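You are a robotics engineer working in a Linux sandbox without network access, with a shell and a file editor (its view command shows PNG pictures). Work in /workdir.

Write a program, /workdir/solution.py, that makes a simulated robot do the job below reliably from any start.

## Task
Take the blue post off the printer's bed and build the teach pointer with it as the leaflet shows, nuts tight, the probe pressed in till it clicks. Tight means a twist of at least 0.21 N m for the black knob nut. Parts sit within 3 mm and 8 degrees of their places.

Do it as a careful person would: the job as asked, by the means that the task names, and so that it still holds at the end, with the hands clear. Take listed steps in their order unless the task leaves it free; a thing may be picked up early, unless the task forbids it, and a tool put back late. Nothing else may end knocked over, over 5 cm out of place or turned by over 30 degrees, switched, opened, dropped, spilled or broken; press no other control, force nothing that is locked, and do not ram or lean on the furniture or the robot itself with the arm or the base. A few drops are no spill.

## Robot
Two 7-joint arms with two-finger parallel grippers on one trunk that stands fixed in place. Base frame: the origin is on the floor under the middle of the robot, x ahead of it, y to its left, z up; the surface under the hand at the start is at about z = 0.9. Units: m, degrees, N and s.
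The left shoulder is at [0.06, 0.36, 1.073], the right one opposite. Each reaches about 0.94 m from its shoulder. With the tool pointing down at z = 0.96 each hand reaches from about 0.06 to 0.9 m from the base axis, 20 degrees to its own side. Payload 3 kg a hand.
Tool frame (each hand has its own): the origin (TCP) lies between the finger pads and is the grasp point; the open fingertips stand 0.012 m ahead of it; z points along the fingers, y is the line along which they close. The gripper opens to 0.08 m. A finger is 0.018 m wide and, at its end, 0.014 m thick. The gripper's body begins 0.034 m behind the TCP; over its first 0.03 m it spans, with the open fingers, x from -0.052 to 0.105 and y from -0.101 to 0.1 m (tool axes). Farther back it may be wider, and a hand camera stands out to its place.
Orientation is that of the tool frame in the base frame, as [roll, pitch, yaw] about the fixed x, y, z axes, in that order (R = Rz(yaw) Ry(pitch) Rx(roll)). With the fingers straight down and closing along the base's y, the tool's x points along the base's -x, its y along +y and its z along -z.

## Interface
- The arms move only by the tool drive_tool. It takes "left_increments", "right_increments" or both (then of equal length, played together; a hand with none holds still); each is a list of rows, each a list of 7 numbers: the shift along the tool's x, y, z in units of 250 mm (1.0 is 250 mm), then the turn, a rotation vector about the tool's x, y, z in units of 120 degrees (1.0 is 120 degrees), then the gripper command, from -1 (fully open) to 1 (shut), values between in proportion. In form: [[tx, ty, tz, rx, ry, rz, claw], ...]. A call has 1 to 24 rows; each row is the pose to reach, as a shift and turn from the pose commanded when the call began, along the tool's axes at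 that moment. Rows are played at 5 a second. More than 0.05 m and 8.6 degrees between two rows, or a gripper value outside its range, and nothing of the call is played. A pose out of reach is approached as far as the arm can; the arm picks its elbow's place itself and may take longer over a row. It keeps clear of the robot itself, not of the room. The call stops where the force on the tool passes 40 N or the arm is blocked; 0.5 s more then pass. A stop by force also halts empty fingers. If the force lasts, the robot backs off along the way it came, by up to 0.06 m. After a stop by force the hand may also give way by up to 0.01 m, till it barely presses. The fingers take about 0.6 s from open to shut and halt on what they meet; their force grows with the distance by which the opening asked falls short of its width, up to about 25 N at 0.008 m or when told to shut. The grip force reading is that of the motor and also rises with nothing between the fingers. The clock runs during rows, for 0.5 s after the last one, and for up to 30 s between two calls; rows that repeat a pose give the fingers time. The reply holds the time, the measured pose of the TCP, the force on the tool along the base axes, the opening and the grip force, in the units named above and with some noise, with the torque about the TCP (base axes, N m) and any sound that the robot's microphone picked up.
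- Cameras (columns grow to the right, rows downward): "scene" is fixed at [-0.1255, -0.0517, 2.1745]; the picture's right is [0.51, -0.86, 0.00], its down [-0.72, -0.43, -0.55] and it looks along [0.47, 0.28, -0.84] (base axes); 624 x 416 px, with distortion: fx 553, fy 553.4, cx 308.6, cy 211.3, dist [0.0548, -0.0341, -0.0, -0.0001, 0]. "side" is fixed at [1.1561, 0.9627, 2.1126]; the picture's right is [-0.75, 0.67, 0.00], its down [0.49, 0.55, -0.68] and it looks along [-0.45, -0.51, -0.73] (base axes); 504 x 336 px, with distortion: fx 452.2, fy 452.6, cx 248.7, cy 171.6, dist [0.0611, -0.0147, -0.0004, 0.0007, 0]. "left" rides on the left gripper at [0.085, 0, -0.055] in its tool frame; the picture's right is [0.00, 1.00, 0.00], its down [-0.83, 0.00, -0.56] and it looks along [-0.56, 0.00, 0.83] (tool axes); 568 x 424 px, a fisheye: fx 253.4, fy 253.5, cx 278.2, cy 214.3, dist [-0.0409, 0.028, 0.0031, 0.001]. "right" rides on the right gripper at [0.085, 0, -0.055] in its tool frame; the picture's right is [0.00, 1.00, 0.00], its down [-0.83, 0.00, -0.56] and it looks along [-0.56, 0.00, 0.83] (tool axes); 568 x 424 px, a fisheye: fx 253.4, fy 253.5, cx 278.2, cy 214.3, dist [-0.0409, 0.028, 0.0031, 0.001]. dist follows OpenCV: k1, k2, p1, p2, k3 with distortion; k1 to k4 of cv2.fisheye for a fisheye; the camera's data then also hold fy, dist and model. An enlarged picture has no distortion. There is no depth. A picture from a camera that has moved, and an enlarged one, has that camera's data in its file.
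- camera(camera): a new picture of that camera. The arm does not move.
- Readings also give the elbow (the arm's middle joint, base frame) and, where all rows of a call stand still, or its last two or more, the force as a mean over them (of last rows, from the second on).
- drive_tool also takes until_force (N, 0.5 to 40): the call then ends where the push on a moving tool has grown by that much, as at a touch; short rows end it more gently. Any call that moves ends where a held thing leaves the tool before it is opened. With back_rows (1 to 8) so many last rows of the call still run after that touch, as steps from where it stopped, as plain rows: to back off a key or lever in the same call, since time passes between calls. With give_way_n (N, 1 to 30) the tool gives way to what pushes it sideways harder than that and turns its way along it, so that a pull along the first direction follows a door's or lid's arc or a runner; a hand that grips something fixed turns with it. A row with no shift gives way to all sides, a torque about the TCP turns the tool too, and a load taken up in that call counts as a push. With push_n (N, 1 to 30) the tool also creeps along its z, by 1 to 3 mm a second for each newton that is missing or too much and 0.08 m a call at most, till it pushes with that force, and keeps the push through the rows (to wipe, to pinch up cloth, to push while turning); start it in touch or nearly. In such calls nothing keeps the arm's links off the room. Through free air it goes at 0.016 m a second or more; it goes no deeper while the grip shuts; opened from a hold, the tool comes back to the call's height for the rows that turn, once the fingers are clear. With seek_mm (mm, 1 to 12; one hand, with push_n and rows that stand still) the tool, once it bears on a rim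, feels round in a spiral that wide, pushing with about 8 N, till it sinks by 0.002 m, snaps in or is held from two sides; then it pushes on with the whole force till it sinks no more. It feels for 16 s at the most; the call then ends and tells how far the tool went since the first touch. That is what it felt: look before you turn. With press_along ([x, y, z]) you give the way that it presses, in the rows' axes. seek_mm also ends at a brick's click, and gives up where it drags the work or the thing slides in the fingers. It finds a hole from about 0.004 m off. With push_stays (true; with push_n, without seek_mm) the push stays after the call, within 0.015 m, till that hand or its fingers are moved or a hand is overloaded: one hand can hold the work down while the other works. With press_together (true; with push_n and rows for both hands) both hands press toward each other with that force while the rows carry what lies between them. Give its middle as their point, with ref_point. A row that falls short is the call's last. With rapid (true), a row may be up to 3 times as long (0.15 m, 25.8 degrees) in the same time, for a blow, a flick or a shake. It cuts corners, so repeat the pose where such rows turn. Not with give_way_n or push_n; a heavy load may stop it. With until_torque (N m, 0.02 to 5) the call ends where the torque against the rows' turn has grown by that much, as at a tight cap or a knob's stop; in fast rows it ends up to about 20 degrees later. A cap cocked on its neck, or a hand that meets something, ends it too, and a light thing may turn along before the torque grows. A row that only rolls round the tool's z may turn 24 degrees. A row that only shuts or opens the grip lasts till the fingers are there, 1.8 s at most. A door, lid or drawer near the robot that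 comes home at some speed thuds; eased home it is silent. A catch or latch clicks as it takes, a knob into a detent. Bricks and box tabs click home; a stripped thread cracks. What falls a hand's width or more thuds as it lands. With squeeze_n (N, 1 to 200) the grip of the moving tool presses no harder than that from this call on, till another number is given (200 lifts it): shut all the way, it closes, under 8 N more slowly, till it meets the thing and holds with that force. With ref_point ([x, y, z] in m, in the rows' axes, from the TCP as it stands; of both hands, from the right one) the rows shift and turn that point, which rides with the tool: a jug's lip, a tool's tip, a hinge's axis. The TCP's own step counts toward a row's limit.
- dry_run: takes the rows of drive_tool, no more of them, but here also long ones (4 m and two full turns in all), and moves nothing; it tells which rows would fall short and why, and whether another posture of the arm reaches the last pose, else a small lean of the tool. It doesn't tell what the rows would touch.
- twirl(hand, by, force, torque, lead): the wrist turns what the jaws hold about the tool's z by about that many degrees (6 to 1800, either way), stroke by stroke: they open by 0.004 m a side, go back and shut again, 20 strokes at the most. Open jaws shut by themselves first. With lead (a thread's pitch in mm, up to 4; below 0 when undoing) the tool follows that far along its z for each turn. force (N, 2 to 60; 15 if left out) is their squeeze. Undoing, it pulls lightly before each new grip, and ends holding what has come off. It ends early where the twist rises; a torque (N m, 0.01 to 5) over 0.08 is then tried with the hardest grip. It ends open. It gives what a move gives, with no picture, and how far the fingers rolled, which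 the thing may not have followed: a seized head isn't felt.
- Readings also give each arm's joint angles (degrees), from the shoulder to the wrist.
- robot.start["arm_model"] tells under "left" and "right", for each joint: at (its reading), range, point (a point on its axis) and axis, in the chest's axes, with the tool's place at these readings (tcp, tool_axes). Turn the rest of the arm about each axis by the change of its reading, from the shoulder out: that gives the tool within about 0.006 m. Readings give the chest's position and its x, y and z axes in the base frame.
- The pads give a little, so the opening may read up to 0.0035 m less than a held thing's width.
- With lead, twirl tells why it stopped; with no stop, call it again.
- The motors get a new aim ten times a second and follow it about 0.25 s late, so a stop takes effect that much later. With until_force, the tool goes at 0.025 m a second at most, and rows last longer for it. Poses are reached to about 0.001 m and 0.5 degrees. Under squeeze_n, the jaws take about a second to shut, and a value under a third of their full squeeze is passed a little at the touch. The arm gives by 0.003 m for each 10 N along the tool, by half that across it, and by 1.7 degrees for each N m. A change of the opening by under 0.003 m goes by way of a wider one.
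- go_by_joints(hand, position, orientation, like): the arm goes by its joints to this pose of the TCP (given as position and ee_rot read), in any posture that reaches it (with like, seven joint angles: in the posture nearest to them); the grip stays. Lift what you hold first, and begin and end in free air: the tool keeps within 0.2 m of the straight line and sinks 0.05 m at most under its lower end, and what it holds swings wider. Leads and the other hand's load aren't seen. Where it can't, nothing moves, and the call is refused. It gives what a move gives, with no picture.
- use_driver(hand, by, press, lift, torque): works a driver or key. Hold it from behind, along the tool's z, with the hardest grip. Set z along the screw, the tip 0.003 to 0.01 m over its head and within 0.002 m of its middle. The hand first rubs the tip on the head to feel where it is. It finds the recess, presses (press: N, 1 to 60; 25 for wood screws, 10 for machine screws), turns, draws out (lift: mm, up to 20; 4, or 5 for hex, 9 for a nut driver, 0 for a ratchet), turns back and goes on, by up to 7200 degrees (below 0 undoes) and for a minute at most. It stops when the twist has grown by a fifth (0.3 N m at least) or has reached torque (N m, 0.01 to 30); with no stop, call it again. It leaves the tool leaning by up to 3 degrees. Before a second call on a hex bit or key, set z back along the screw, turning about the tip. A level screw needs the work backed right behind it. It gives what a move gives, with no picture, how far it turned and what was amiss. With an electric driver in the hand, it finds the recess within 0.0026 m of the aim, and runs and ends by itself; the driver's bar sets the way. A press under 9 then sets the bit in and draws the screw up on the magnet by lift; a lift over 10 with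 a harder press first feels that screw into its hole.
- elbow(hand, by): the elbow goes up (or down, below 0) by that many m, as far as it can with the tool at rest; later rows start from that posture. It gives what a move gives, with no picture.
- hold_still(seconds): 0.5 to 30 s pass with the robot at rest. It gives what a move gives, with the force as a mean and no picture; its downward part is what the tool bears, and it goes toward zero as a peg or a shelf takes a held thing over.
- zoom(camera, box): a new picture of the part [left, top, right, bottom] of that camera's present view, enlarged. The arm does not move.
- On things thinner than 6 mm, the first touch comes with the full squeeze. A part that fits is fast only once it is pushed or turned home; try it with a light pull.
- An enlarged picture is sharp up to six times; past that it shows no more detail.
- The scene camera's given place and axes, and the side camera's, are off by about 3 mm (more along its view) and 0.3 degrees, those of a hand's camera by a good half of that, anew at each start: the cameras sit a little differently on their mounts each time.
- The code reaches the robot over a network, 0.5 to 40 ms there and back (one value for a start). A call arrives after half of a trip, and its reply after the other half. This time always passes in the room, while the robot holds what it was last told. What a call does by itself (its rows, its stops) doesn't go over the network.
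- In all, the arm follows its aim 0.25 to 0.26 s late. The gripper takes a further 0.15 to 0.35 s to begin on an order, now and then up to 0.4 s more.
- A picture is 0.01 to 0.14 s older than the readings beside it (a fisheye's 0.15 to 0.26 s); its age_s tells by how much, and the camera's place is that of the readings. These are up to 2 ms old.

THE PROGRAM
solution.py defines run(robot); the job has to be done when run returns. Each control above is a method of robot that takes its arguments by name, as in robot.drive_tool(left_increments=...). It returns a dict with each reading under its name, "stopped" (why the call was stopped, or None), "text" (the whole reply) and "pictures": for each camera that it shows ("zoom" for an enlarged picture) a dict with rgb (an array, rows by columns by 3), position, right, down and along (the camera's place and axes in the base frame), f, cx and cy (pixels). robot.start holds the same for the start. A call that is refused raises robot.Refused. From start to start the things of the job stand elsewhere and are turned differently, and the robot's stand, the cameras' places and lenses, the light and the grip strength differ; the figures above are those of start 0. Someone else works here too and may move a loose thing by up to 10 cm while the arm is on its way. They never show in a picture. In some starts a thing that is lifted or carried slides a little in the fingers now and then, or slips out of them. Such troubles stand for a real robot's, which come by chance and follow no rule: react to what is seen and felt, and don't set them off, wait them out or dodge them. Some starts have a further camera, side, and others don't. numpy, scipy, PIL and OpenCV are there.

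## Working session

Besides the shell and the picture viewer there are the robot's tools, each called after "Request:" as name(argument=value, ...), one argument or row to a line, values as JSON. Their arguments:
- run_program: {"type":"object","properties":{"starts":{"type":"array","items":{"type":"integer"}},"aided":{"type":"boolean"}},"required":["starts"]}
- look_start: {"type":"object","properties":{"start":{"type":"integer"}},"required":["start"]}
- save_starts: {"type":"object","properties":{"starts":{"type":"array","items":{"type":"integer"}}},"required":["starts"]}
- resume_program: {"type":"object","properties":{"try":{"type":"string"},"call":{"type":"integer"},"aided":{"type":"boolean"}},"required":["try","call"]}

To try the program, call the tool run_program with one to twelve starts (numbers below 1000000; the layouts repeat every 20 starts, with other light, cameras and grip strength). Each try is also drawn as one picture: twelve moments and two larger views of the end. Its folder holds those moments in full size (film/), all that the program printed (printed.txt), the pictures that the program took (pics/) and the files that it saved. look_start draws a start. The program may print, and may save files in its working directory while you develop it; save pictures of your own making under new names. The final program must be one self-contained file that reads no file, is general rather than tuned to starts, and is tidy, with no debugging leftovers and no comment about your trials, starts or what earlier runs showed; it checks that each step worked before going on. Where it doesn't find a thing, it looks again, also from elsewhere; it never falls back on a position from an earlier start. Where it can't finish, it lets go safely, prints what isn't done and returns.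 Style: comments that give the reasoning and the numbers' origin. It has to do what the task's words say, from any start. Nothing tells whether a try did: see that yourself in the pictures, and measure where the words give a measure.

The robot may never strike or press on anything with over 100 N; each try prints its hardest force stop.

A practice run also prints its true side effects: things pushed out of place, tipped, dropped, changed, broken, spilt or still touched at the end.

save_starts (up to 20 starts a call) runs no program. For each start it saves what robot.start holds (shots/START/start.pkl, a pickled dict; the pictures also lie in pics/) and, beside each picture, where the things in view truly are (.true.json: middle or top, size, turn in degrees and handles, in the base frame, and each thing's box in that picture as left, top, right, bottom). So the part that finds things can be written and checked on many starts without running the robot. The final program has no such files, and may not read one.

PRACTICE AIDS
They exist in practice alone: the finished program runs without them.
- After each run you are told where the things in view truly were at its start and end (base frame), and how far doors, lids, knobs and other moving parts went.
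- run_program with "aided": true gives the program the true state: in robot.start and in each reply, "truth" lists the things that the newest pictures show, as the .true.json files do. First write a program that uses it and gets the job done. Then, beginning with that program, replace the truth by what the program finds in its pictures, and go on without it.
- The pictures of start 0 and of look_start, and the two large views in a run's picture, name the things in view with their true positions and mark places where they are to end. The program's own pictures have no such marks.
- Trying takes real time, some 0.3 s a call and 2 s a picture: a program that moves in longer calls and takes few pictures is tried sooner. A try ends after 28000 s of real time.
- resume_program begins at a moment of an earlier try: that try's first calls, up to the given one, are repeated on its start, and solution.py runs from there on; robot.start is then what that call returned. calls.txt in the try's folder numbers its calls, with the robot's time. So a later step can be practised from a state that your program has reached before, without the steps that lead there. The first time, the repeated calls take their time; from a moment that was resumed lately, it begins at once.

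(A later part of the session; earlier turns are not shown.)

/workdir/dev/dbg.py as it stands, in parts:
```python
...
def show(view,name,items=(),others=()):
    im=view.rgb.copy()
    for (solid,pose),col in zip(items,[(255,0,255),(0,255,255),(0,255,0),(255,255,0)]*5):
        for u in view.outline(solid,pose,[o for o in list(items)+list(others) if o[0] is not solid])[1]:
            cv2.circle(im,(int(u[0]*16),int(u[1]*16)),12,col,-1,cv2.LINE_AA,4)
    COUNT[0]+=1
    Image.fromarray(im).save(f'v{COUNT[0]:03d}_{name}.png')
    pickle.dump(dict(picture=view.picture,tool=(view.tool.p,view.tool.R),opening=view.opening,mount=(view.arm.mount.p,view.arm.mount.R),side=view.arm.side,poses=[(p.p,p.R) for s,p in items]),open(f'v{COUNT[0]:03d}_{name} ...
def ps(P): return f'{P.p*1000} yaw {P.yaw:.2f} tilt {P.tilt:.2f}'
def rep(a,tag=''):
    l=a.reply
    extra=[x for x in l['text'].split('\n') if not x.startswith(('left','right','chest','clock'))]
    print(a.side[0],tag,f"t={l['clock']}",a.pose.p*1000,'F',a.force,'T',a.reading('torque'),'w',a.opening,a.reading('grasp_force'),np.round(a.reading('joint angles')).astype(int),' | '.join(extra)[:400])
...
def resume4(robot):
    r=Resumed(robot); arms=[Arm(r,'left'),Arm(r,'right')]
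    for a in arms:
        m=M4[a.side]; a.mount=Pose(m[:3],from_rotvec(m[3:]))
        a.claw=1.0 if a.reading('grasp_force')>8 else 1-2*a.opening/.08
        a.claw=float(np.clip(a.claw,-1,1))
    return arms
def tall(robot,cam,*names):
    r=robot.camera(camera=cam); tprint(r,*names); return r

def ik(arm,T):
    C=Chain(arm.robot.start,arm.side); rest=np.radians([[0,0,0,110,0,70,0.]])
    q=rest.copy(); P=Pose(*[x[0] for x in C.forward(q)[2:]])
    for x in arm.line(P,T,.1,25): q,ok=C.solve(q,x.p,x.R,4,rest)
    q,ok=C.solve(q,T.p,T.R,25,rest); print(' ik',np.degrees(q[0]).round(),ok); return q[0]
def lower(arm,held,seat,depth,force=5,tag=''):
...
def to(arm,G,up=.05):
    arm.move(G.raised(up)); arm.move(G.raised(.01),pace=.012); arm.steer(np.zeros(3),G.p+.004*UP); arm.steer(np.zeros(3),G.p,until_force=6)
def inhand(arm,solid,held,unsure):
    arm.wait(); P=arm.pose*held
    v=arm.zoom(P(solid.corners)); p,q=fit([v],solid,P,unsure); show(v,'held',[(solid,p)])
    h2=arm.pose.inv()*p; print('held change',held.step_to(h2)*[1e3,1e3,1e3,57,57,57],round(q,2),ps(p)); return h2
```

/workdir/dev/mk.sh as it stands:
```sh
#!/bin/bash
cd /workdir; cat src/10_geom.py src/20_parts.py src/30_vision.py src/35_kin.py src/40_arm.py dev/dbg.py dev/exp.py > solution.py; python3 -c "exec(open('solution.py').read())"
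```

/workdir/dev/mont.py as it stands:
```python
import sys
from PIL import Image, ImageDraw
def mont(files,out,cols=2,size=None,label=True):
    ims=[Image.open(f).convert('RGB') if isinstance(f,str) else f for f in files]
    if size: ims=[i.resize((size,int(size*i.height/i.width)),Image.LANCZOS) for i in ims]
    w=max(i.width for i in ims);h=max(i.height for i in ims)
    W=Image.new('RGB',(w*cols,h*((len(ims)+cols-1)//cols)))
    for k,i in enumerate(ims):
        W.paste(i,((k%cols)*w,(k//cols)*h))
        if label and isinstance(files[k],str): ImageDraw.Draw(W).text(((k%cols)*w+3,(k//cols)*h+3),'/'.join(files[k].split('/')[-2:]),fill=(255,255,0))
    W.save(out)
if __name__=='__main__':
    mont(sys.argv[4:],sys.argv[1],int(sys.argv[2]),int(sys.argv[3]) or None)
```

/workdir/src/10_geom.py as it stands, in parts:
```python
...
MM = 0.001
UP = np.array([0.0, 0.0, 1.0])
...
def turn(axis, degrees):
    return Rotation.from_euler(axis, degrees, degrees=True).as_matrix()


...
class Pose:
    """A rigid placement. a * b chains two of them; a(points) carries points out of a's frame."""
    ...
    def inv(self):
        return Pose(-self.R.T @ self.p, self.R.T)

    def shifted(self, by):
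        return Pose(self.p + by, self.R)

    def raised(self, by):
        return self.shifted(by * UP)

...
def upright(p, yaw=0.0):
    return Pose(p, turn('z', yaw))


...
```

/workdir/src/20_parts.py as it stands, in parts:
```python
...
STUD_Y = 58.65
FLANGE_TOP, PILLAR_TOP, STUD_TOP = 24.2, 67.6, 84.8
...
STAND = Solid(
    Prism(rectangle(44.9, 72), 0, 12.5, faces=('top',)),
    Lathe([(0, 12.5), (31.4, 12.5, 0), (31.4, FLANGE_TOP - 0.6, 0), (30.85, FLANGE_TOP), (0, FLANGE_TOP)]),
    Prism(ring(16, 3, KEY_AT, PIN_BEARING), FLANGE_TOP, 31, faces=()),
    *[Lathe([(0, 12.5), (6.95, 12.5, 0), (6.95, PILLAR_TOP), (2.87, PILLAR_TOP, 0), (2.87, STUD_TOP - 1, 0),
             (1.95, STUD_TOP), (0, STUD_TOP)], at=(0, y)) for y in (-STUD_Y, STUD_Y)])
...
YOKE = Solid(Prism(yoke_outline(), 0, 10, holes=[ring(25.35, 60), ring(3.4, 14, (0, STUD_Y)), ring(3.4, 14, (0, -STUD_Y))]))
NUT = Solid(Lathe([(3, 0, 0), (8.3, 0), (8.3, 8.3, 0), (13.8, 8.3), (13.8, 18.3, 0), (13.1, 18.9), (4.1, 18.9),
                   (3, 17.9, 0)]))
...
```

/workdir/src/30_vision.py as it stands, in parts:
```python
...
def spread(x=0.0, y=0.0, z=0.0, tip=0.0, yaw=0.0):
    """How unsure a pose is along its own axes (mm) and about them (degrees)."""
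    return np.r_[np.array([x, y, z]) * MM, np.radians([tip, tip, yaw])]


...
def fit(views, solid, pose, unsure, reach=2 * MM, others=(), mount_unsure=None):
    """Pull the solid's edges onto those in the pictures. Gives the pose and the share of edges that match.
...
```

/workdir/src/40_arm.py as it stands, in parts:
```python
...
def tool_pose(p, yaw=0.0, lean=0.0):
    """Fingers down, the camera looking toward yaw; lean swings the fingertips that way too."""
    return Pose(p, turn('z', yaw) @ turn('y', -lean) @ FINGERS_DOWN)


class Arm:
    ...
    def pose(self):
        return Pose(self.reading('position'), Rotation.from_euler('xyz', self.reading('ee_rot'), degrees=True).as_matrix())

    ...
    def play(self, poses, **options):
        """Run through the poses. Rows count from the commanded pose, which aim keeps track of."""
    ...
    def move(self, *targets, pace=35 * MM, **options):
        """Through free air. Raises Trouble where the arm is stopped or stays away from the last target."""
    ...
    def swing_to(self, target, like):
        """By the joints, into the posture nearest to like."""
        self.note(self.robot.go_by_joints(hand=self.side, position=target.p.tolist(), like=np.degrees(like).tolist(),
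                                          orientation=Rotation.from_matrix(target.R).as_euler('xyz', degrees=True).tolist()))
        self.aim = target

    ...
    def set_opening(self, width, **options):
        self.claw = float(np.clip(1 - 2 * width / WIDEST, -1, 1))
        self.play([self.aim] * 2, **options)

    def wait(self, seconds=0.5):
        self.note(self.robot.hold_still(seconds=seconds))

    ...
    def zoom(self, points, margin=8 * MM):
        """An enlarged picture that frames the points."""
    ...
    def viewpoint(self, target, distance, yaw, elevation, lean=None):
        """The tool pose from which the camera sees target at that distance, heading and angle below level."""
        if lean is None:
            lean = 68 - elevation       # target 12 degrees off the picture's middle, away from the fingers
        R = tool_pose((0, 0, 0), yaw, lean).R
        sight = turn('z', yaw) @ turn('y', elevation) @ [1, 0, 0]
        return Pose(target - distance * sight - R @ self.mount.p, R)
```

View /tmp/m.png

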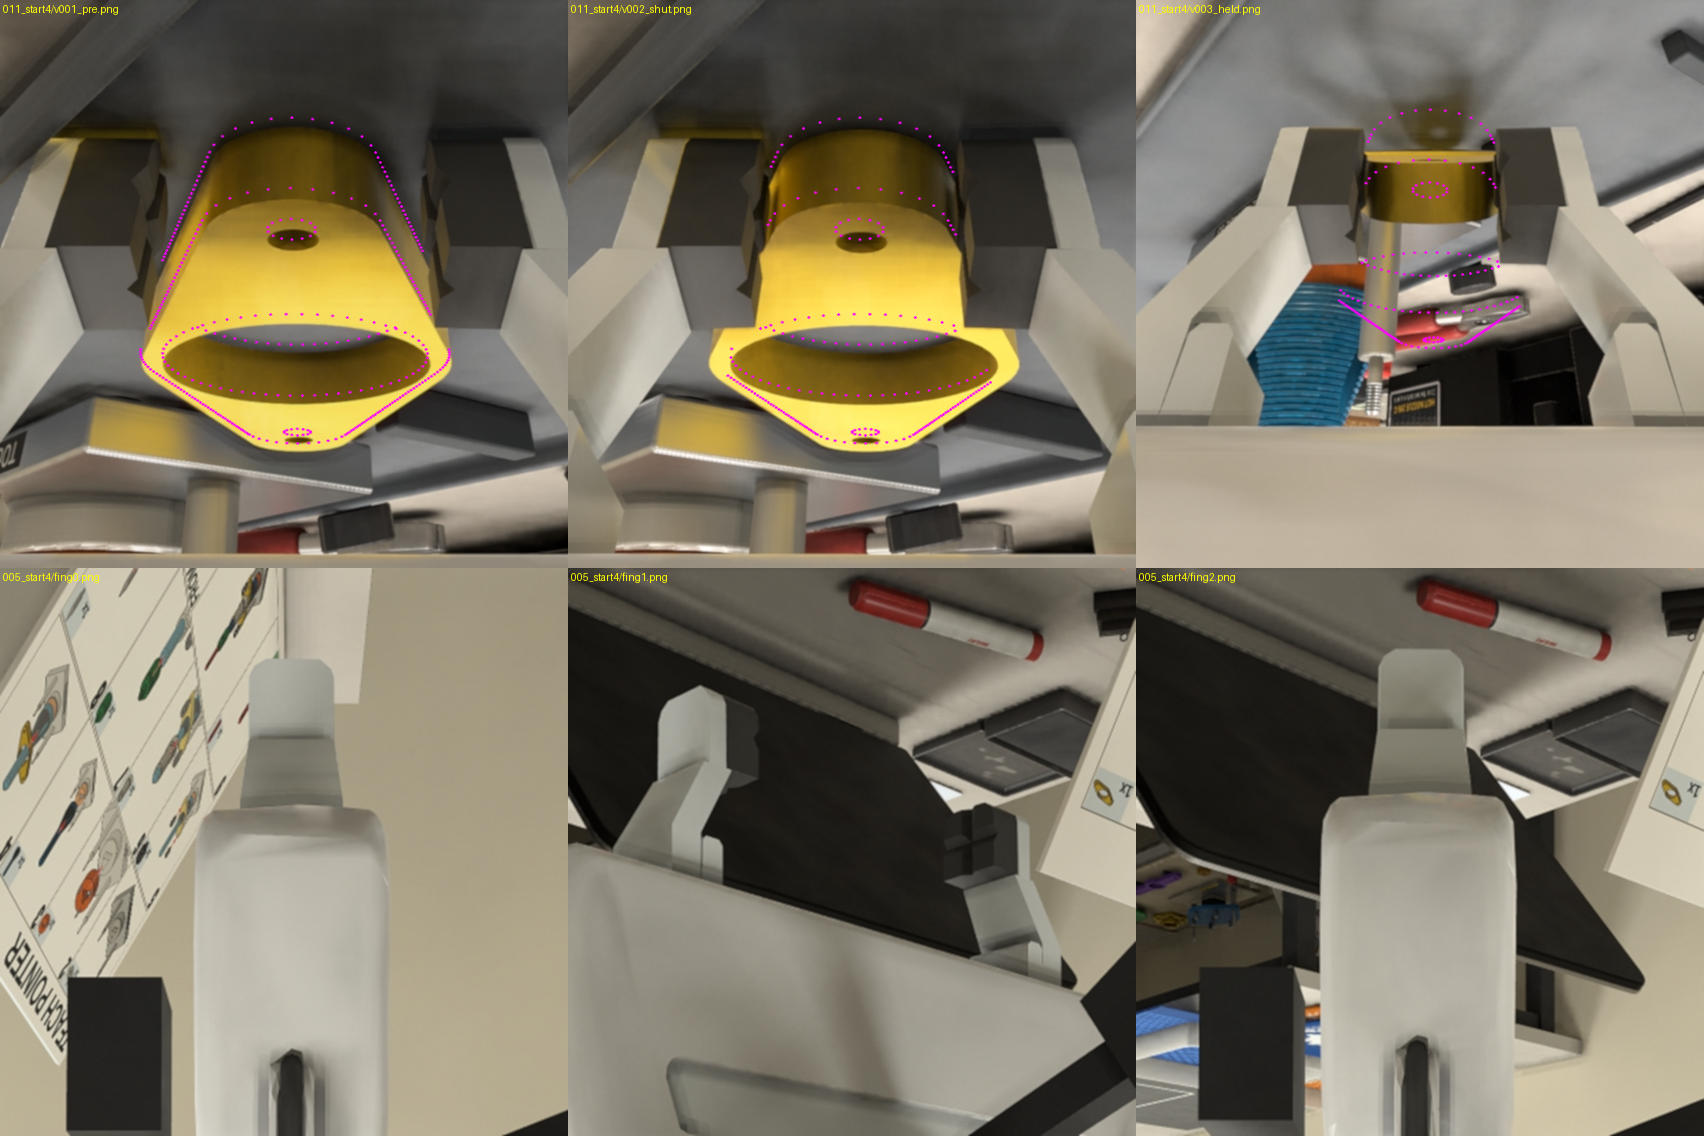

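```bash
cd /workdir; cat > dev/exp.py <<'E'
def run(robot):
    L,R=resume4(robot)
    stand=upright([.55,.03,.904])
    L.set_opening(.08)
    yoke=upright([.585,.19,.914])
    G=tool_pose(yoke.p+[0,0,.0125],-90)
    L.move(G.raised(.22)); to(L,G); L.set_opening(0); held=L.pose.inv()*yoke
    L.move(L.aim.raised(.19),pace=.02)
    spot=upright(stand.p+[.041,.15,.005],-90); spot=Pose(spot.p,turn('y',-5)@spot.R); T=spot*held.inv()
    L.move(T.raised(.19)); rep(L); L.move(T.raised(.015),pace=.02,until_force=8); lower(L,held,spot,0,tag='set')
    L.set_opening(.07); L.move(L.aim.raised(.1)); L.wait()
    for lean,y,dy in [(5,68,0),(10,66,0),(20,62,0),(15,64,17)]:
        L.move(L.viewpoint(spot.p,.2,-180,60)); L.wait()
        v=L.zoom(spot(YOKE.corners)); yoke,q=fit([v],YOKE,spot,spread(3,3,1,2,3),reach=3*MM); print(ps(yoke),q); show(v,'yoke',[(YOKE,yoke)]); tall(robot,'left','clamp yoke')
        L.set_opening(.04)
        G=yoke*tool_pose([0,y*MM,.007],-90+dy,lean)
        to(L,G); L.set_opening(0); rep(L,f'shut {lean}'); held=L.pose.inv()*yoke
        G=L.aim
        L.move(G.raised(.04),pace=.02); tall(robot,'left','clamp yoke'); L.wait(10); tall(robot,'left','clamp yoke')
        inhand(L,YOKE,held,spread(2,2,2,5,5))
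        L.move(G.raised(.002),pace=.01); L.set_opening(.04); L.move(L.aim.raised(.08))
E
dev/mk.sh
```

```text
(no output)
```

Request:
resume_program(
  try="008_start4",
  call=122,
  aided=true,
)

```text
start 4: the program crashed; ended at 174 s after 11 calls; force stops 0; side effects: none; picture: runs/012_start4/film.png
truly, at the start (base frame, m): blue printed part middle [0.848, 0.067, 1.058], turned 113.0 degrees; pin adapter middle [0.5, 0.22, 0.915], turned -70.0 degrees; clamp yoke middle [0.585, 0.19, 0.919], turned -90.0 degrees; grip collar middle [0.614, -0.286, 0.926], turned 23.0 degrees; nose cap middle [0.665, 0.231, 0.919], turned -56.0 degrees; tip guard middle [0.661, -0.086, 0.923], turned -178.0 degrees; black knob nut middle [0.535, -0.142, 0.913], turned 68.0 degrees; black knob nut middle [0.649, 0.03, 0.911], turned 139.0 degrees; steel probe middle [0.58, -0.175, 0.93], turned -90.0 degrees; print key middle [0.795, -0.212, 1.061], slid to -0.0 (shut 0.0, open 0.003); stop key middle [0.796, -0.249, 1.061], slid to -0.0 (shut 0.0, open 0.003); pointer leaflet middle [0.539, 0.561, 1.033], turned -93.0 degrees; heat key middle [0.795, -0.212, 1.03], slid to -0.0 (shut 0.0, open 0.003); printed gear middle [0.7, 0.4, 0.908], turned -90.0 degrees; feed key middle [0.796, -0.249, 1.03], slid to -0.0 (shut 0.0, open 0.003); printed test cube middle [0.735, 0.31, 0.91], turned 21.0 degrees
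truly, at the end (base frame, m): blue printed part middle [0.551, 0.03, 1.011], turned 150.0 degrees; pin adapter middle [0.55, 0.03, 0.941], turned -90.0 degrees; clamp yoke middle [0.587, 0.191, 0.919], turned -90.0 degrees; grip collar middle [0.614, -0.286, 0.926], turned 23.0 degrees; nose cap middle [0.665, 0.231, 0.919], turned -56.0 degrees; tip guard middle [0.661, -0.086, 0.923], turned -178.0 degrees; black knob nut middle [0.535, -0.142, 0.913], turned 68.0 degrees; black knob nut middle [0.649, 0.03, 0.911], turned 139.0 degrees; steel probe middle [0.58, -0.175, 0.93], turned -90.0 degrees; hex key middle [0.7, 0.14, 0.902], turned -78.0 degrees; flange stand middle [0.55, 0.03, 0.946], turned -90.0 degrees; pointer kit tray middle [0.54, 0.03, 0.907], turned -90.0 degrees; printed test cube middle [0.735, 0.31, 0.91], turned 21.0 degrees; printed gear middle [0.7, 0.4, 0.908], turned -90.0 degrees; printed gear middle [0.748, 0.445, 0.908], turned -53.0 degrees; print bed middle [0.885, 0.03, 0.98], slid to 0.17 (shut 0.0, open 0.17)
truly, parts that move: print key slides from 0 (shut) to 3 (open) mm: -0 at the start, -0 to -0 on the way, -0 at the end; stop key slides from 0 (shut) to 3 (open) mm: -0 at the start, -0 to -0 on the way, -0 at the end; heat key slides from 0 (shut) to 3 (open) mm: -0 at the start, -0 to -0 on the way, -0 at the end; feed key slides from 0 (shut) to 3 (open) mm: -0 at the start, -0 to -0 on the way, -0 at the end; print bed slides from 0 (shut) to 170 (open) mm: 170 at the start, 170 to 170 on the way, 170 at the end; head cable chain slides from 0 (shut) to 55 (open) mm: 0 at the start, 0 to 0 on the way, 0 at the end
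Traceback (most recent call last):
  File "solution.py", line 719, in run
    L.move(L.aim.raised(.19),pace=.02)
    ~~~~~~^^^^^^^^^^^^^^^^^^^^^^^^^^^^
  File "solution.py", line 583, in move
    raise Trouble(f'the {self.side} arm was stopped: {self.reply["stopped"]}')
<run_path>.Trouble: the left arm was stopped: stopped in row 8 (left hand): the held thing left the tool; the commanded pose is now the measured one
```

```bash
cd /workdir; tail -9 runs/012_start4/calls.txt | tr '\n' ';'; ls runs/012_start4/film runs/012_start4/pics | tr '\n' ' '; python3 dev/mont.py /tmp/m.png 2 760 runs/012_start4/film/1[01]*
```

```text
125 161.0 s camera;126 162.4 s drive_tool;127 164.1 s drive_tool;128 165.8 s drive_tool;129 167.4 s drive_tool;130 168.7 s drive_tool;131 169.8 s drive_tool;132 171.7 s drive_tool;133 173.7 s drive_tool;runs/012_start4/film: 00_158s.png 01_158s.png 02_158s.png 03_167s.png 04_167s.png 05_167s.png 06_167s.png 07_167s.png 08_167s.png 09_174s.png 10_174s.png 11_174s.png  runs/012_start4/pics: 153_left.json 153_left.png 154_right.json 154_right.png 
```

View /tmp/m.png

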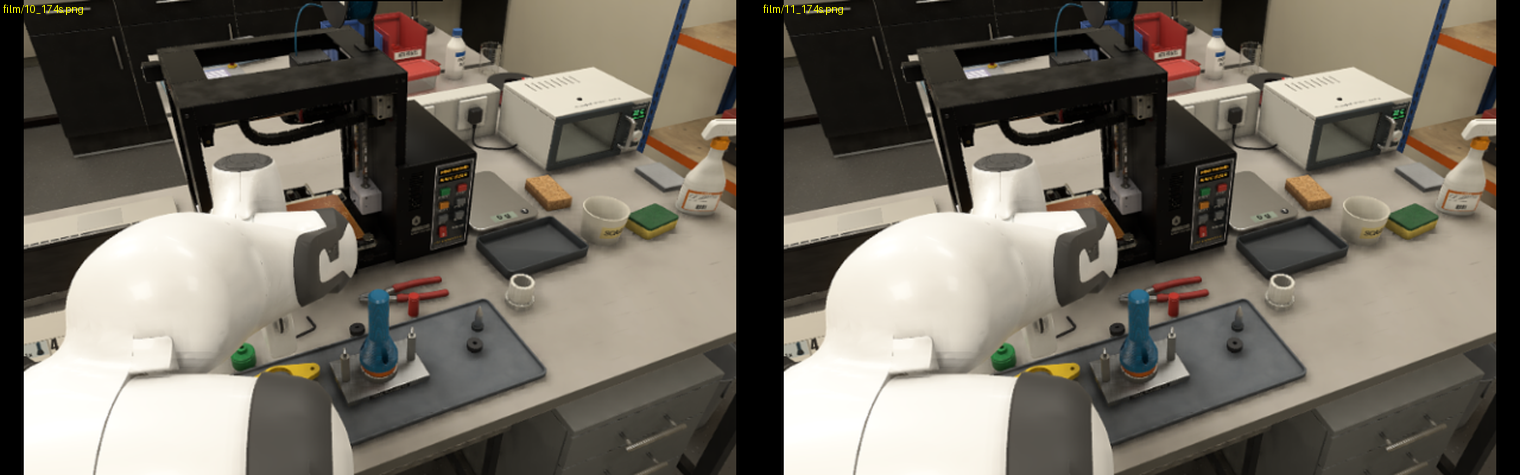

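```bash
cd /workdir; python3 - <<'E'
s=open('dev/exp.py').read()
s=s.replace("    L.move(L.aim.raised(.19),pace=.02)\n","    rep(L,'shut'); L.move(L.aim.raised(.06),pace=.02); rep(L,'up'); held=inhand(L,YOKE,held,spread(2,2,2,5,5))\n").replace("T.raised(.19)","T.raised(.06)")
open('dev/exp.py','w').write(s)
E
dev/mk.sh
```

```text
(no output)
```

Request:
resume_program(
  try="008_start4",
  call=122,
  aided=true,
)

```text
start 4: the program crashed; ended at 201 s after 36 calls; force stops 1, the hardest at 48 N; side effects: tp nose is still touched; picture: runs/013_start4/film.png
truly, at the start (base frame, m): blue printed part middle [0.848, 0.067, 1.058], turned 113.0 degrees; pin adapter middle [0.5, 0.22, 0.915], turned -70.0 degrees; clamp yoke middle [0.585, 0.19, 0.919], turned -90.0 degrees; grip collar middle [0.614, -0.286, 0.926], turned 23.0 degrees; nose cap middle [0.665, 0.231, 0.919], turned -56.0 degrees; tip guard middle [0.661, -0.086, 0.923], turned -178.0 degrees; black knob nut middle [0.535, -0.142, 0.913], turned 68.0 degrees; black knob nut middle [0.649, 0.03, 0.911], turned 139.0 degrees; steel probe middle [0.58, -0.175, 0.93], turned -90.0 degrees; print key middle [0.795, -0.212, 1.061], slid to -0.0 (shut 0.0, open 0.003); stop key middle [0.796, -0.249, 1.061], slid to -0.0 (shut 0.0, open 0.003); pointer leaflet middle [0.539, 0.561, 1.033], turned -93.0 degrees; heat key middle [0.795, -0.212, 1.03], slid to -0.0 (shut 0.0, open 0.003); printed gear middle [0.7, 0.4, 0.908], turned -90.0 degrees; feed key middle [0.796, -0.249, 1.03], slid to -0.0 (shut 0.0, open 0.003); printed test cube middle [0.735, 0.31, 0.91], turned 21.0 degrees
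truly, at the end (base frame, m): blue printed part middle [0.551, 0.03, 1.011], turned 150.0 degrees; pin adapter middle [0.55, 0.03, 0.941], turned -90.0 degrees; clamp yoke middle [0.593, 0.179, 0.913], turned 180.0 degrees; grip collar middle [0.614, -0.286, 0.926], turned 23.0 degrees; nose cap middle [0.668, 0.231, 0.919], turned -55.0 degrees; tip guard middle [0.661, -0.086, 0.923], turned -178.0 degrees; black knob nut middle [0.535, -0.142, 0.913], turned 68.0 degrees; black knob nut middle [0.649, 0.03, 0.911], turned 139.0 degrees; steel probe middle [0.58, -0.175, 0.93], turned -90.0 degrees; hex key middle [0.7, 0.14, 0.902], turned -78.0 degrees; printed test cube middle [0.735, 0.31, 0.91], turned 21.0 degrees; flange stand middle [0.55, 0.03, 0.946], turned -90.0 degrees; pointer kit tray middle [0.54, 0.03, 0.907], turned -90.0 degrees; printed gear middle [0.7, 0.4, 0.908], turned -90.0 degrees; print bed middle [0.885, 0.03, 0.98], slid to 0.17 (shut 0.0, open 0.17); pliers middle [0.723, -0.09, 0.908], turned 82.0 degrees
truly, parts that move: print key slides from 0 (shut) to 3 (open) mm: -0 at the start, -0 to -0 on the way, -0 at the end; stop key slides from 0 (shut) to 3 (open) mm: -0 at the start, -0 to -0 on the way, -0 at the end; heat key slides from 0 (shut) to 3 (open) mm: -0 at the start, -0 to -0 on the way, -0 at the end; feed key slides from 0 (shut) to 3 (open) mm: -0 at the start, -0 to -0 on the way, -0 at the end; print bed slides from 0 (shut) to 170 (open) mm: 170 at the start, 170 to 170 on the way, 170 at the end; head cable chain slides from 0 (shut) to 55 (open) mm: 0 at the start, 0 to 0 on the way, 0 at the end
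l shut t=171.5 [585.2 189.2 927.1] F [ 0.6 -0.9  0.4] T [-0.05, 0.02, -0.02] w 0.0569 21.9 [ 17  12   1 126   0  42 -72] 
l up t=172.8 [585.6 189.4 987.8] F [ 0.3 -0.7  0.7] T [0.01, 0.0, 0.0] w 0.0569 21.7 [ 17   6   1 124   0  50 -72] 
held change [ 0.11 -0.35  1.44 -0.1  -0.51  0.19] 0.95 [585.51 190.05 975.74] yaw 0.19 tilt 0.52
l  t=177.4 [588.5 180.7 981.8] F [0.  1.  0.3] T [-0.03, 0.0, 0.01] w 0.0569 21.7 [  13    6    7  126   -5   44 -157] 
  e [ 0.96 -1.55  9.42]  e [ 0.34 -0.73  6.62]  e [ 0.38 -0.73  6.32]  f [ 0.3  -0.69  6.13]  f [ 0.44 -0.87  5.73]  f [ 0.44 -0.93  5.53]  f [ 0.56 -0.92  5.34]
  d [ 1.48 -0.96  5.54] [0.1 0.  3.3]
l set t=188.8 [590.9 179.3 926.1] F [0.1 0.  3.3] T [-0.07, 0.02, 0.04] w 0.0569 22.0 [  11   12    8  129   -3   34 -159] stopped in row 3 (left hand): the force on the tool changed by as much as was asked; the commanded pose now lies on the row's line, as far along as the tool got
[592.69 178.75 908.46] yaw -90.12 tilt 3.65 0.9197080291970803
   TRUE clamp yoke [0.593, 0.179, 0.913] 180.0 4 [0.904, 0.923]
Traceback (most recent call last):
  File "solution.py", line 728, in run
    to(L,G); L.set_opening(0); rep(L,f'shut {lean}'); held=L.pose.inv()*yoke
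    ~~^^^^^
  File "solution.py", line 707, in to
    arm.move(G.raised(up)); arm.move(G.raised(.01),pace=.012); arm.steer(np.zeros(3),G.p+.004*UP); arm.steer(np.zeros(3),G.p,until_force=6)
                            ~~~~~~~~^^^^^^^^^^^^^^^^^^^^^^^^^
  File "solution.py", line 583, in move
    raise Trouble(f'the {self.side} arm was stopped: {self.reply["stopped"]}')
<run_path>.Trouble: the left arm was stopped: stopped in row 1 (left hand): the force on the tool passed its limit at 48 N (the readings are from after the stop); the commanded pose is now the measured one
```

```bash
cd /workdir; python3 - <<'E'
s=open('dev/exp.py').read()
s=s.replace("spot=upright(stand.p+[.041,.15,.005],-90); spot=Pose(spot.p,turn('y',-5)@spot.R);","spot=upright(stand.p+[.040,.116,.010],-90);")
s=s.replace("L.move(T.raised(.06)); rep(L);","L.move(T.shifted([0,.045,.06])); L.move(T.raised(.06),until_force=8); rep(L);")
open('dev/exp.py','w').write(s)
E
dev/mk.sh
```

```text
(no output)
```

Request:
resume_program(
  try="008_start4",
  call=122,
  aided=true,
)

```text
start 4: the program ran to its end; ended at 311 s after 110 calls; force stops 0; side effects: none; picture: runs/014_start4/film.png
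truly, at the start (base frame, m): blue printed part middle [0.848, 0.067, 1.058], turned 113.0 degrees; pin adapter middle [0.5, 0.22, 0.915], turned -70.0 degrees; clamp yoke middle [0.585, 0.19, 0.919], turned -90.0 degrees; grip collar middle [0.614, -0.286, 0.926], turned 23.0 degrees; nose cap middle [0.665, 0.231, 0.919], turned -56.0 degrees; tip guard middle [0.661, -0.086, 0.923], turned -178.0 degrees; black knob nut middle [0.535, -0.142, 0.913], turned 68.0 degrees; black knob nut middle [0.649, 0.03, 0.911], turned 139.0 degrees; steel probe middle [0.58, -0.175, 0.93], turned -90.0 degrees; print key middle [0.795, -0.212, 1.061], slid to -0.0 (shut 0.0, open 0.003); stop key middle [0.796, -0.249, 1.061], slid to -0.0 (shut 0.0, open 0.003); pointer leaflet middle [0.539, 0.561, 1.033], turned -93.0 degrees; heat key middle [0.795, -0.212, 1.03], slid to -0.0 (shut 0.0, open 0.003); printed gear middle [0.7, 0.4, 0.908], turned -90.0 degrees; feed key middle [0.796, -0.249, 1.03], slid to -0.0 (shut 0.0, open 0.003); printed test cube middle [0.735, 0.31, 0.91], turned 21.0 degrees
truly, at the end (base frame, m): blue printed part middle [0.55, 0.028, 1.011], turned 149.0 degrees; pin adapter middle [0.55, 0.029, 0.941], turned -91.0 degrees; clamp yoke middle [0.575, 0.158, 0.916], turned 159.0 degrees; grip collar middle [0.614, -0.286, 0.926], turned 23.0 degrees; nose cap middle [0.665, 0.231, 0.919], turned -56.0 degrees; tip guard middle [0.661, -0.086, 0.923], turned -178.0 degrees; black knob nut middle [0.535, -0.142, 0.913], turned 68.0 degrees; black knob nut middle [0.649, 0.03, 0.911], turned 139.0 degrees; steel probe middle [0.58, -0.175, 0.93], turned -90.0 degrees; hex key middle [0.7, 0.14, 0.902], turned -78.0 degrees; flange stand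 middle [0.55, 0.028, 0.946], turned -91.0 degrees; pointer kit tray middle [0.54, 0.03, 0.907], turned -90.0 degrees; printed test cube middle [0.735, 0.31, 0.91], turned 21.0 degrees; print bed middle [0.885, 0.03, 0.98], slid to 0.17 (shut 0.0, open 0.17); printed gear middle [0.7, 0.4, 0.908], turned -90.0 degrees; pliers middle [0.723, -0.09, 0.908], turned 82.0 degrees
truly, parts that move: print key slides from 0 (shut) to 3 (open) mm: -0 at the start, -0 to -0 on the way, -0 at the end; stop key slides from 0 (shut) to 3 (open) mm: -0 at the start, -0 to -0 on the way, -0 at the end; heat key slides from 0 (shut) to 3 (open) mm: -0 at the start, -0 to -0 on the way, -0 at the end; feed key slides from 0 (shut) to 3 (open) mm: -0 at the start, -0 to -0 on the way, -0 at the end; print bed slides from 0 (shut) to 170 (open) mm: 170 at the start, 170 to 170 on the way, 170 at the end; head cable chain slides from 0 (shut) to 55 (open) mm: 0 at the start, 0 to 0 on the way, 0 at the end
.2 -1. ] T [-0.04, -0.01, 0.02] w 0.0569 22.3 [  14    9    8  120   -2   51 -157] 
  e [ 0.37 -0.63  7.24]  e [-0.25  0.64  6.44]  e [ 0.07 -0.66  5.54]  f [ 0.11 -0.68  5.44]  f [ 0.35 -0.58  4.54]  f [ 0.75 -0.4   3.84]  f [ 0.87 -0.4   3.84]
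  d [ 0.87 -0.32  3.84] [-0.5  0.1  2.3]
l set t=190.7 [590.3 145.6 929.5] F [-0.5  0.1  2.3] T [0.0, 0.05, 0.02] w 0.0569 21.6 [  14   15    8  122   -4   43 -156] stopped in row 3 (left hand): the force on the tool changed by as much as was asked; the commanded pose now lies on the row's line, as far along as the tool got
[590.19 145.73 913.45] yaw -89.93 tilt 1.84 0.9757869249394673
   TRUE clamp yoke [0.59, 0.145, 0.918] 180.0 2 [0.91, 0.926]
l shut 5 t=205.5 [659.1 145.4 918.4] F [ 0.1 -0.8 -0.1] T [0.01, 0.0, 0.04] w 0.0236 22.3 [  12   28    9  101   -2   57 -159] 
   TRUE clamp yoke [0.589, 0.146, 0.957] 180.0 2 [0.949, 0.965]
   TRUE clamp yoke [0.589, 0.146, 0.956] 180.0 2 [0.949, 0.964]
held change [ 0.49 -1.08  1.03 -0.42  0.2   0.11] 0.97 [588.25 145.24 952.91] yaw -89.83 tilt 2.28
[589.55 146.76 913.42] yaw -89.78 tilt 1.80 0.966183574879227
   TRUE clamp yoke [0.59, 0.147, 0.918] 180.0 2 [0.91, 0.926]
l shut 10 t=235.1 [654.5 147.2 919.2] F [-1.  0. -1.] T [-0.03, -0.01, -0.02] w 0.0261 22.3 [  11   30    9   97   -1   64 -160] 
   TRUE clamp yoke [0.592, 0.143, 0.957] -179.0 2 [0.95, 0.965]
   TRUE clamp yoke [0.592, 0.144, 0.957] -179.0 2 [0.95, 0.965]
held change [ 0.3  -1.25  0.63 -0.37 -0.    0.57] 0.95 [591.03 143.35 953.36] yaw -89.20 tilt 2.07
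[591.61 146.13 914.  ] yaw -90.40 tilt 0.23 0.33495145631067963
   TRUE clamp yoke [0.593, 0.142, 0.918] -179.0 2 [0.91, 0.926]
l shut 20 t=263.4 [653.9 144.6 921.3] F [ 0.5 -0.1 -0.2] T [0.0, 0.01, -0.03] w 0.028 22.5 [  10   36   10   88    1   76 -161] 
   TRUE clamp yoke [0.592, 0.145, 0.936] 180.0 23 [0.904, 0.967]
   TRUE clamp yoke [0.592, 0.145, 0.936] 180.0 23 [0.904, 0.967]
held change [ 0.03  0.07 -0.55 -0.18 -0.7  -0.18] 0.11 [592.07 146.3  953.34] yaw -90.58 tilt 0.73
[588.29 145.53 913.51] yaw -90.10 tilt 1.93 0.9805825242718447
   TRUE clamp yoke [0.589, 0.146, 0.918] 180.0 2 [0.91, 0.926]
l shut 15 t=293.1 [652.7 145.4 922.5] F [-0.2 -0.1 -0.2] T [0.01, -0.02, 0.01] w 0.0 14.4 [  12   32    7   94    6   69 -148] 
   TRUE clamp yoke [0.575, 0.158, 0.916] 159.0 6 [0.903, 0.929]
   TRUE clamp yoke [0.575, 0.158, 0.916] 159.0 6 [0.903, 0.929]
held change [-0.07  0.02 -0.05  0.36 -0.25 -0.38] 0.06 [587.71 145.9  951.96] yaw -90.47 tilt 1.61
```

```bash
cd /workdir; grep -A6 " 235.1 " runs/014_start4/calls.txt | tr '\n' ';'; cat > dev/exp.py <<'E'
def run(robot):
    L,R=resume4(robot)
    stand=upright([.5502,.03,.904])
    held=L.pose.inv()*Pose([.591,.1434,.9534],turn('y',-2)@turn('z',-89.2))
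    held=inhand(L,YOKE,held,spread(2,2,2,5,5))
    L.move(L.aim.raised(.15))
    seat=stand*Pose([0,0,PILLAR_TOP*MM]); T=seat*held.inv()
    L.move(T.raised(.135)); held=inhand(L,YOKE,held,spread(2,2,2,5,5)); T=seat*held.inv(); tall(robot,'left','clamp yoke')
    L.move(T.raised(.125)); L.move(T.raised(.035),pace=.015,until_force=8); L.wait()
    show(L.zoom(stand(STAND.corners)),'over',[(STAND,stand),(YOKE,L.pose*held)])
    lower(L,held,seat,.0172,tag='yoke'); tall(robot,'left','clamp yoke')
    L.set_opening(.045); L.move(L.aim.raised(.15),pace=.015); tall(robot,'left','clamp yoke','blue printed part')
    L.move(tool_pose([.35,.45,1.3],-30)); R.wait()
    nut=upright([.535,-.142,.904])
    T=R.viewpoint(nut.p,.16,60,60); R.swing_to(T,ik(R,T)); R.wait()
    v=R.zoom(nut(NUT.corners)); nut,q=fit([v],NUT,nut,spread(3,3,0,0,0),reach=3*MM); print(ps(nut),q); show(v,'nut',[(NUT,nut)])
    R.set_opening(.042)
    G=tool_pose(nut.p+[0,0,.0185],90,20)
    to(R,G); R.set_opening(0); rep(R,'shut'); held=R.pose.inv()*nut
    R.move(R.aim.raised(.05)); held=inhand(R,NUT,held,spread(2,2,2,5,0))
    seat=stand*Pose([0,-STUD_Y*MM,STUD_TOP*MM]); T=seat*held.inv()
    R.move(R.aim.raised(.07),T.raised(.03)); R.move(T.raised(.015),pace=.01,until_force=6); R.wait()
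    show(R.zoom(seat.p,.03),'over',[(STAND,stand),(NUT,R.pose*held)])
    lower(R,held,seat,0,force=3,tag='nut'); R.wait()
    show(R.zoom(seat.p,.03),'on',[(STAND,stand),(NUT,R.pose*held)]); print([t for t in robot.camera(camera='right')['truth'] if 'nut' in t['name']])
E
dev/mk.sh
```

```text
181 235.1 s drive_tool;182 236.5 s drive_tool;183 237.4 s drive_tool;184 237.4 s camera;185 247.9 s hold_still;186 248.0 s camera;187 249.0 s hold_still;
```

Request:
resume_program(
  try="014_start4",
  call=185,
  aided=true,
)

```text
start 4: the program ran to its end; ended at 312 s after 58 calls; force stops 0; side effects: tp nut0 is still touched; picture: runs/015_start4/film.png
truly, at the start (base frame, m): blue printed part middle [0.848, 0.067, 1.058], turned 113.0 degrees; pin adapter middle [0.5, 0.22, 0.915], turned -70.0 degrees; clamp yoke middle [0.585, 0.19, 0.919], turned -90.0 degrees; grip collar middle [0.614, -0.286, 0.926], turned 23.0 degrees; nose cap middle [0.665, 0.231, 0.919], turned -56.0 degrees; tip guard middle [0.661, -0.086, 0.923], turned -178.0 degrees; black knob nut middle [0.535, -0.142, 0.913], turned 68.0 degrees; black knob nut middle [0.649, 0.03, 0.911], turned 139.0 degrees; steel probe middle [0.58, -0.175, 0.93], turned -90.0 degrees; print key middle [0.795, -0.212, 1.061], slid to -0.0 (shut 0.0, open 0.003); stop key middle [0.796, -0.249, 1.061], slid to -0.0 (shut 0.0, open 0.003); pointer leaflet middle [0.539, 0.561, 1.033], turned -93.0 degrees; heat key middle [0.795, -0.212, 1.03], slid to -0.0 (shut 0.0, open 0.003); printed gear middle [0.7, 0.4, 0.908], turned -90.0 degrees; feed key middle [0.796, -0.249, 1.03], slid to -0.0 (shut 0.0, open 0.003); printed test cube middle [0.735, 0.31, 0.91], turned 21.0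 degrees
truly, at the end (base frame, m): blue printed part middle [0.55, 0.029, 1.011], turned 150.0 degrees; pin adapter middle [0.55, 0.029, 0.941], turned -90.0 degrees; clamp yoke middle [0.549, 0.029, 0.977], turned -90.0 degrees; grip collar middle [0.614, -0.286, 0.926], turned 23.0 degrees; nose cap middle [0.665, 0.231, 0.919], turned -56.0 degrees; tip guard middle [0.661, -0.086, 0.923], turned -178.0 degrees; black knob nut middle [0.55, -0.029, 0.999], turned 67.0 degrees; black knob nut middle [0.649, 0.03, 0.911], turned 139.0 degrees; steel probe middle [0.58, -0.175, 0.93], turned -90.0 degrees; flange stand middle [0.549, 0.029, 0.946], turned -90.0 degrees; pointer kit tray middle [0.54, 0.03, 0.907], turned -90.0 degrees; pliers middle [0.723, -0.09, 0.908], turned 82.0 degrees; hex key middle [0.7, 0.14, 0.902], turned -78.0 degrees; bed key middle [0.795, -0.212, 0.999], slid to -0.0 (shut 0.0, open 0.003); heat key middle [0.795, -0.212, 1.03], slid to -0.0 (shut 0.0, open 0.003); printer power switch middle [0.794, -0.212, 0.967], turned to 14.0 degrees (shut -14.0, open 14.0)
truly, parts that move: print key slides from 0 (shut) to 3 (open) mm: -0 at the start, -0 to -0 on the way, -0 at the end; stop key slides from 0 (shut) to 3 (open) mm: -0 at the start, -0 to -0 on the way, -0 at the end; heat key slides from 0 (shut) to 3 (open) mm: -0 at the start, -0 to -0 on the way, -0 at the end; feed key slides from 0 (shut) to 3 (open) mm: -0 at the start, -0 to -0 on the way, -0 at the end; print bed slides from 0 (shut) to 170 (open) mm: 170 at the start, 170 to 170 on the way, 170 at the end; head cable chain slides from 0 (shut) to 55 (open) mm: 0 at the start, 0 to 0 on the way, 0 at the end; bed key slides from 0 (shut) to 3 (open) mm: -0 at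 the start, -0 to -0 on the way, -0 at the end; printer power switch turns from -14 (shut) to 14 (open) degrees: 14 at the start, 14 to 14 on the way, 14 at the end
held change [-0.27  0.01 -0.3   0.8  -1.04 -0.65] 0.33 [591.02 143.67 953.1 ] yaw -89.87 tilt 3.00
held change [-0.04  0.06 -0.35  0.18  0.14 -0.43] 0.31 [ 548.14   32.55 1107.22] yaw -0.68 tilt 0.37
   TRUE clamp yoke [0.547, 0.032, 1.112] -91.0 4 [1.101, 1.122]
  e [-0.35 -0.22 24.4 ]  e [-0.45 -0.32 22.3 ]  e [ 1.08  0.08 21.4 ]  f [ 0.96  0.38 19.5 ]  f [ 0.78  0.38 19.49]  f [-0.41  0.69 19.99]  f [-0.44  0.59 20.09]
  d [-0.68  0.58 15.49] [ 0.2  0.6 -0.7]
l yoke t=273.6 [548.1  95.6 985.7] F [ 0.2  0.6 -0.7] T [0.02, -0.01, 0.02] w 0.0244 22.3 [ 15   5  11 128  20  43 -77] stopped in row 3 (left hand): the force on the tool changed by as much as was asked; the commanded pose now lies on the row's line, as far along as the tool got
   TRUE clamp yoke [0.549, 0.029, 0.984] -90.0 4 [0.974, 0.994]
   TRUE clamp yoke [0.549, 0.03, 0.977] -90.0 0 [0.972, 0.982]
   TRUE blue printed part [0.55, 0.029, 1.011] 150.0 0 [0.942, 1.08]
 ik [ 12.   0.  12. 132.   7.  42. -41.] [ True]
[ 534.41 -142.17  904.  ] yaw 0.00 tilt 0.00 0.9196428571428571
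r shut t=296.4 [ 534.5 -141.5  922.8] F [1.  0.3 0.5] T [0.0, -0.01, -0.02] w 0.0271 22.2 [  7   7  15 136  32  33 -95] 
held change [ 0.21 -0.22  0.27 -1.97 -0.15 -0.  ] 0.61 [ 533.72 -144.    953.17] yaw -0.00 tilt 1.98
  e [-0.14 -0.47  8.45]  e [-1.04 -0.27  5.85]  e [-0.44  0.43  3.15]  f [ 0.46 -0.77  2.35]  f [0.26 0.93 2.45]  f [-0.04  0.13  3.25]
  d [-0.34  0.1  -0.55] [-0.7 -0.5 -2.5]
r nut t=310.8 [ 549.8  -28.3 1006.8] F [-0.7 -0.5 -2.5] T [-0.01, -0.02, 0.03] w 0.0271 21.9 [ 12   8  20 123  25  41 -77] stopped in row 3 (right hand): the force on the tool changed by as much as was asked; the commanded pose now lies on the row's line, as far along as the tool got
[{'name': 'black knob nut', 'centre': [0.55, -0.029, 0.999], 'size': [0.028, 0.027, 0.019], 'yaw': 67.0, 'tilt': 0, 'foot_top_z': [0.989, 1.008]}, {'name': 'black knob nut', 'centre': [0.649, 0.03, 0.911], 'size': [0.028, 0.027, 0.019], 'yaw': 139.0, 'tilt': 11, 'foot_top_z': [0.897, 0.924]}]
```

```bash
cd /workdir; python3 dev/mont.py /tmp/m.png 4 440 runs/015_start4/v00[1-7]*.png; tail -4 runs/015_start4/calls.txt; cat > dev/exp.py <<'E'
def nutt(robot):
    t=[t for t in robot.camera(camera='right')['truth'] if 'nut' in t['name'] and t['centre'][2]>.95]
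    for x in t: print('   NUT',{k:v for k,v in x.items() if k not in('name','size')})
def about(P,c,deg,dz=0): 
    R=turn('z',deg); return Pose(c+R@(P.p-c)+dz*UP,R@P.R)
def run(robot):
    L,R=resume4(robot)
    c=np.array([.5497,-.0285,0])
    # undo a little first so that a full stroke fits
    R.set_opening(.038); nutt(robot)
    G=R.aim
    for k in range(5):
        R.play([about(G,c,a) for a in np.linspace(-40 if k else 0,40,11)[1:]]); G=G
        R.set_opening(0); rep(R,'shut'); S=R.aim
        R.play([about(S,c,-a,-a/360*.001) for a in np.linspace(0,80,11)[1:]]+[about(S,c,-80,-80/360*.001)]*2,until_torque=.15); rep(R,'turned'); nutt(robot)
        R.set_opening(.038)
    R.wait(); show(R.zoom(R.pose.p,.03),'on')
E
dev/mk.sh
```

```text
240 310.8 s drive_tool
241 311.8 s hold_still
242 311.8 s zoom
243 312.0 s camera
```

View /tmp/m.png

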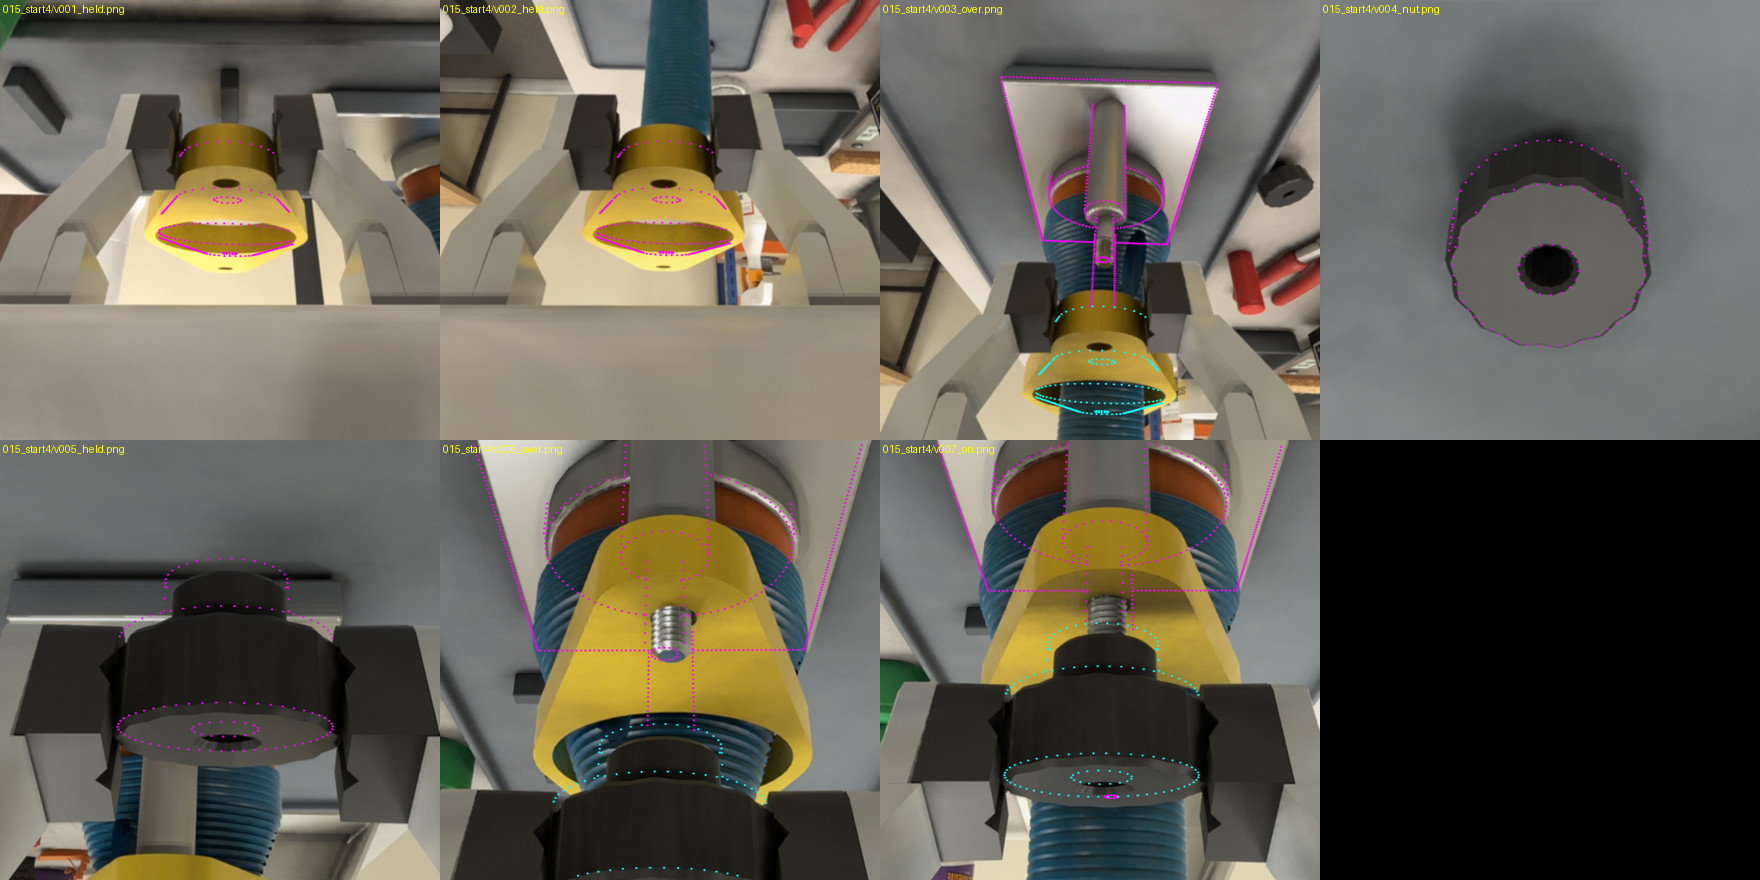

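```bash
cd /workdir; cat > dev/exp.py <<'E'
def nutt(robot):
    t=[t for t in robot.camera(camera='right')['truth'] if 'nut' in t['name'] and t['centre'][2]>.95]
    for x in t: print('   NUT',{k:v for k,v in x.items() if k not in('name','size')})
def about(P,c,deg,dz=0): 
    R=turn('z',deg); return Pose(c+R@(P.p-c)+dz*UP,R@P.R)
def run(robot):
    L,R=resume4(robot)
    c=R.aim.p*[1,1,0]
    G=R.aim
    R.play([about(G,c,-a,-.001) for a in np.linspace(0,40,7)[1:]],until_torque=.15); rep(R,'first'); nutt(robot)
    R.set_opening(.038); nutt(robot)
    for k in range(4):
        G=G.raised(-.0002)
        R.play([about(G,c,a) for a in np.linspace(-40,40,11)[1:]])
        R.set_opening(0); rep(R,'shut'); S=R.aim
        R.play([about(S,c,-a,-a/360*.001) for a in np.linspace(0,80,11)[1:]]+[about(S,c,-80,-80/360*.001)]*2,until_torque=.15); rep(R,'turned'); nutt(robot)
        R.set_opening(.038)
    R.wait(); show(R.zoom(R.pose.p,.03),'on')
E
dev/mk.sh
```

```text
(no output)
```

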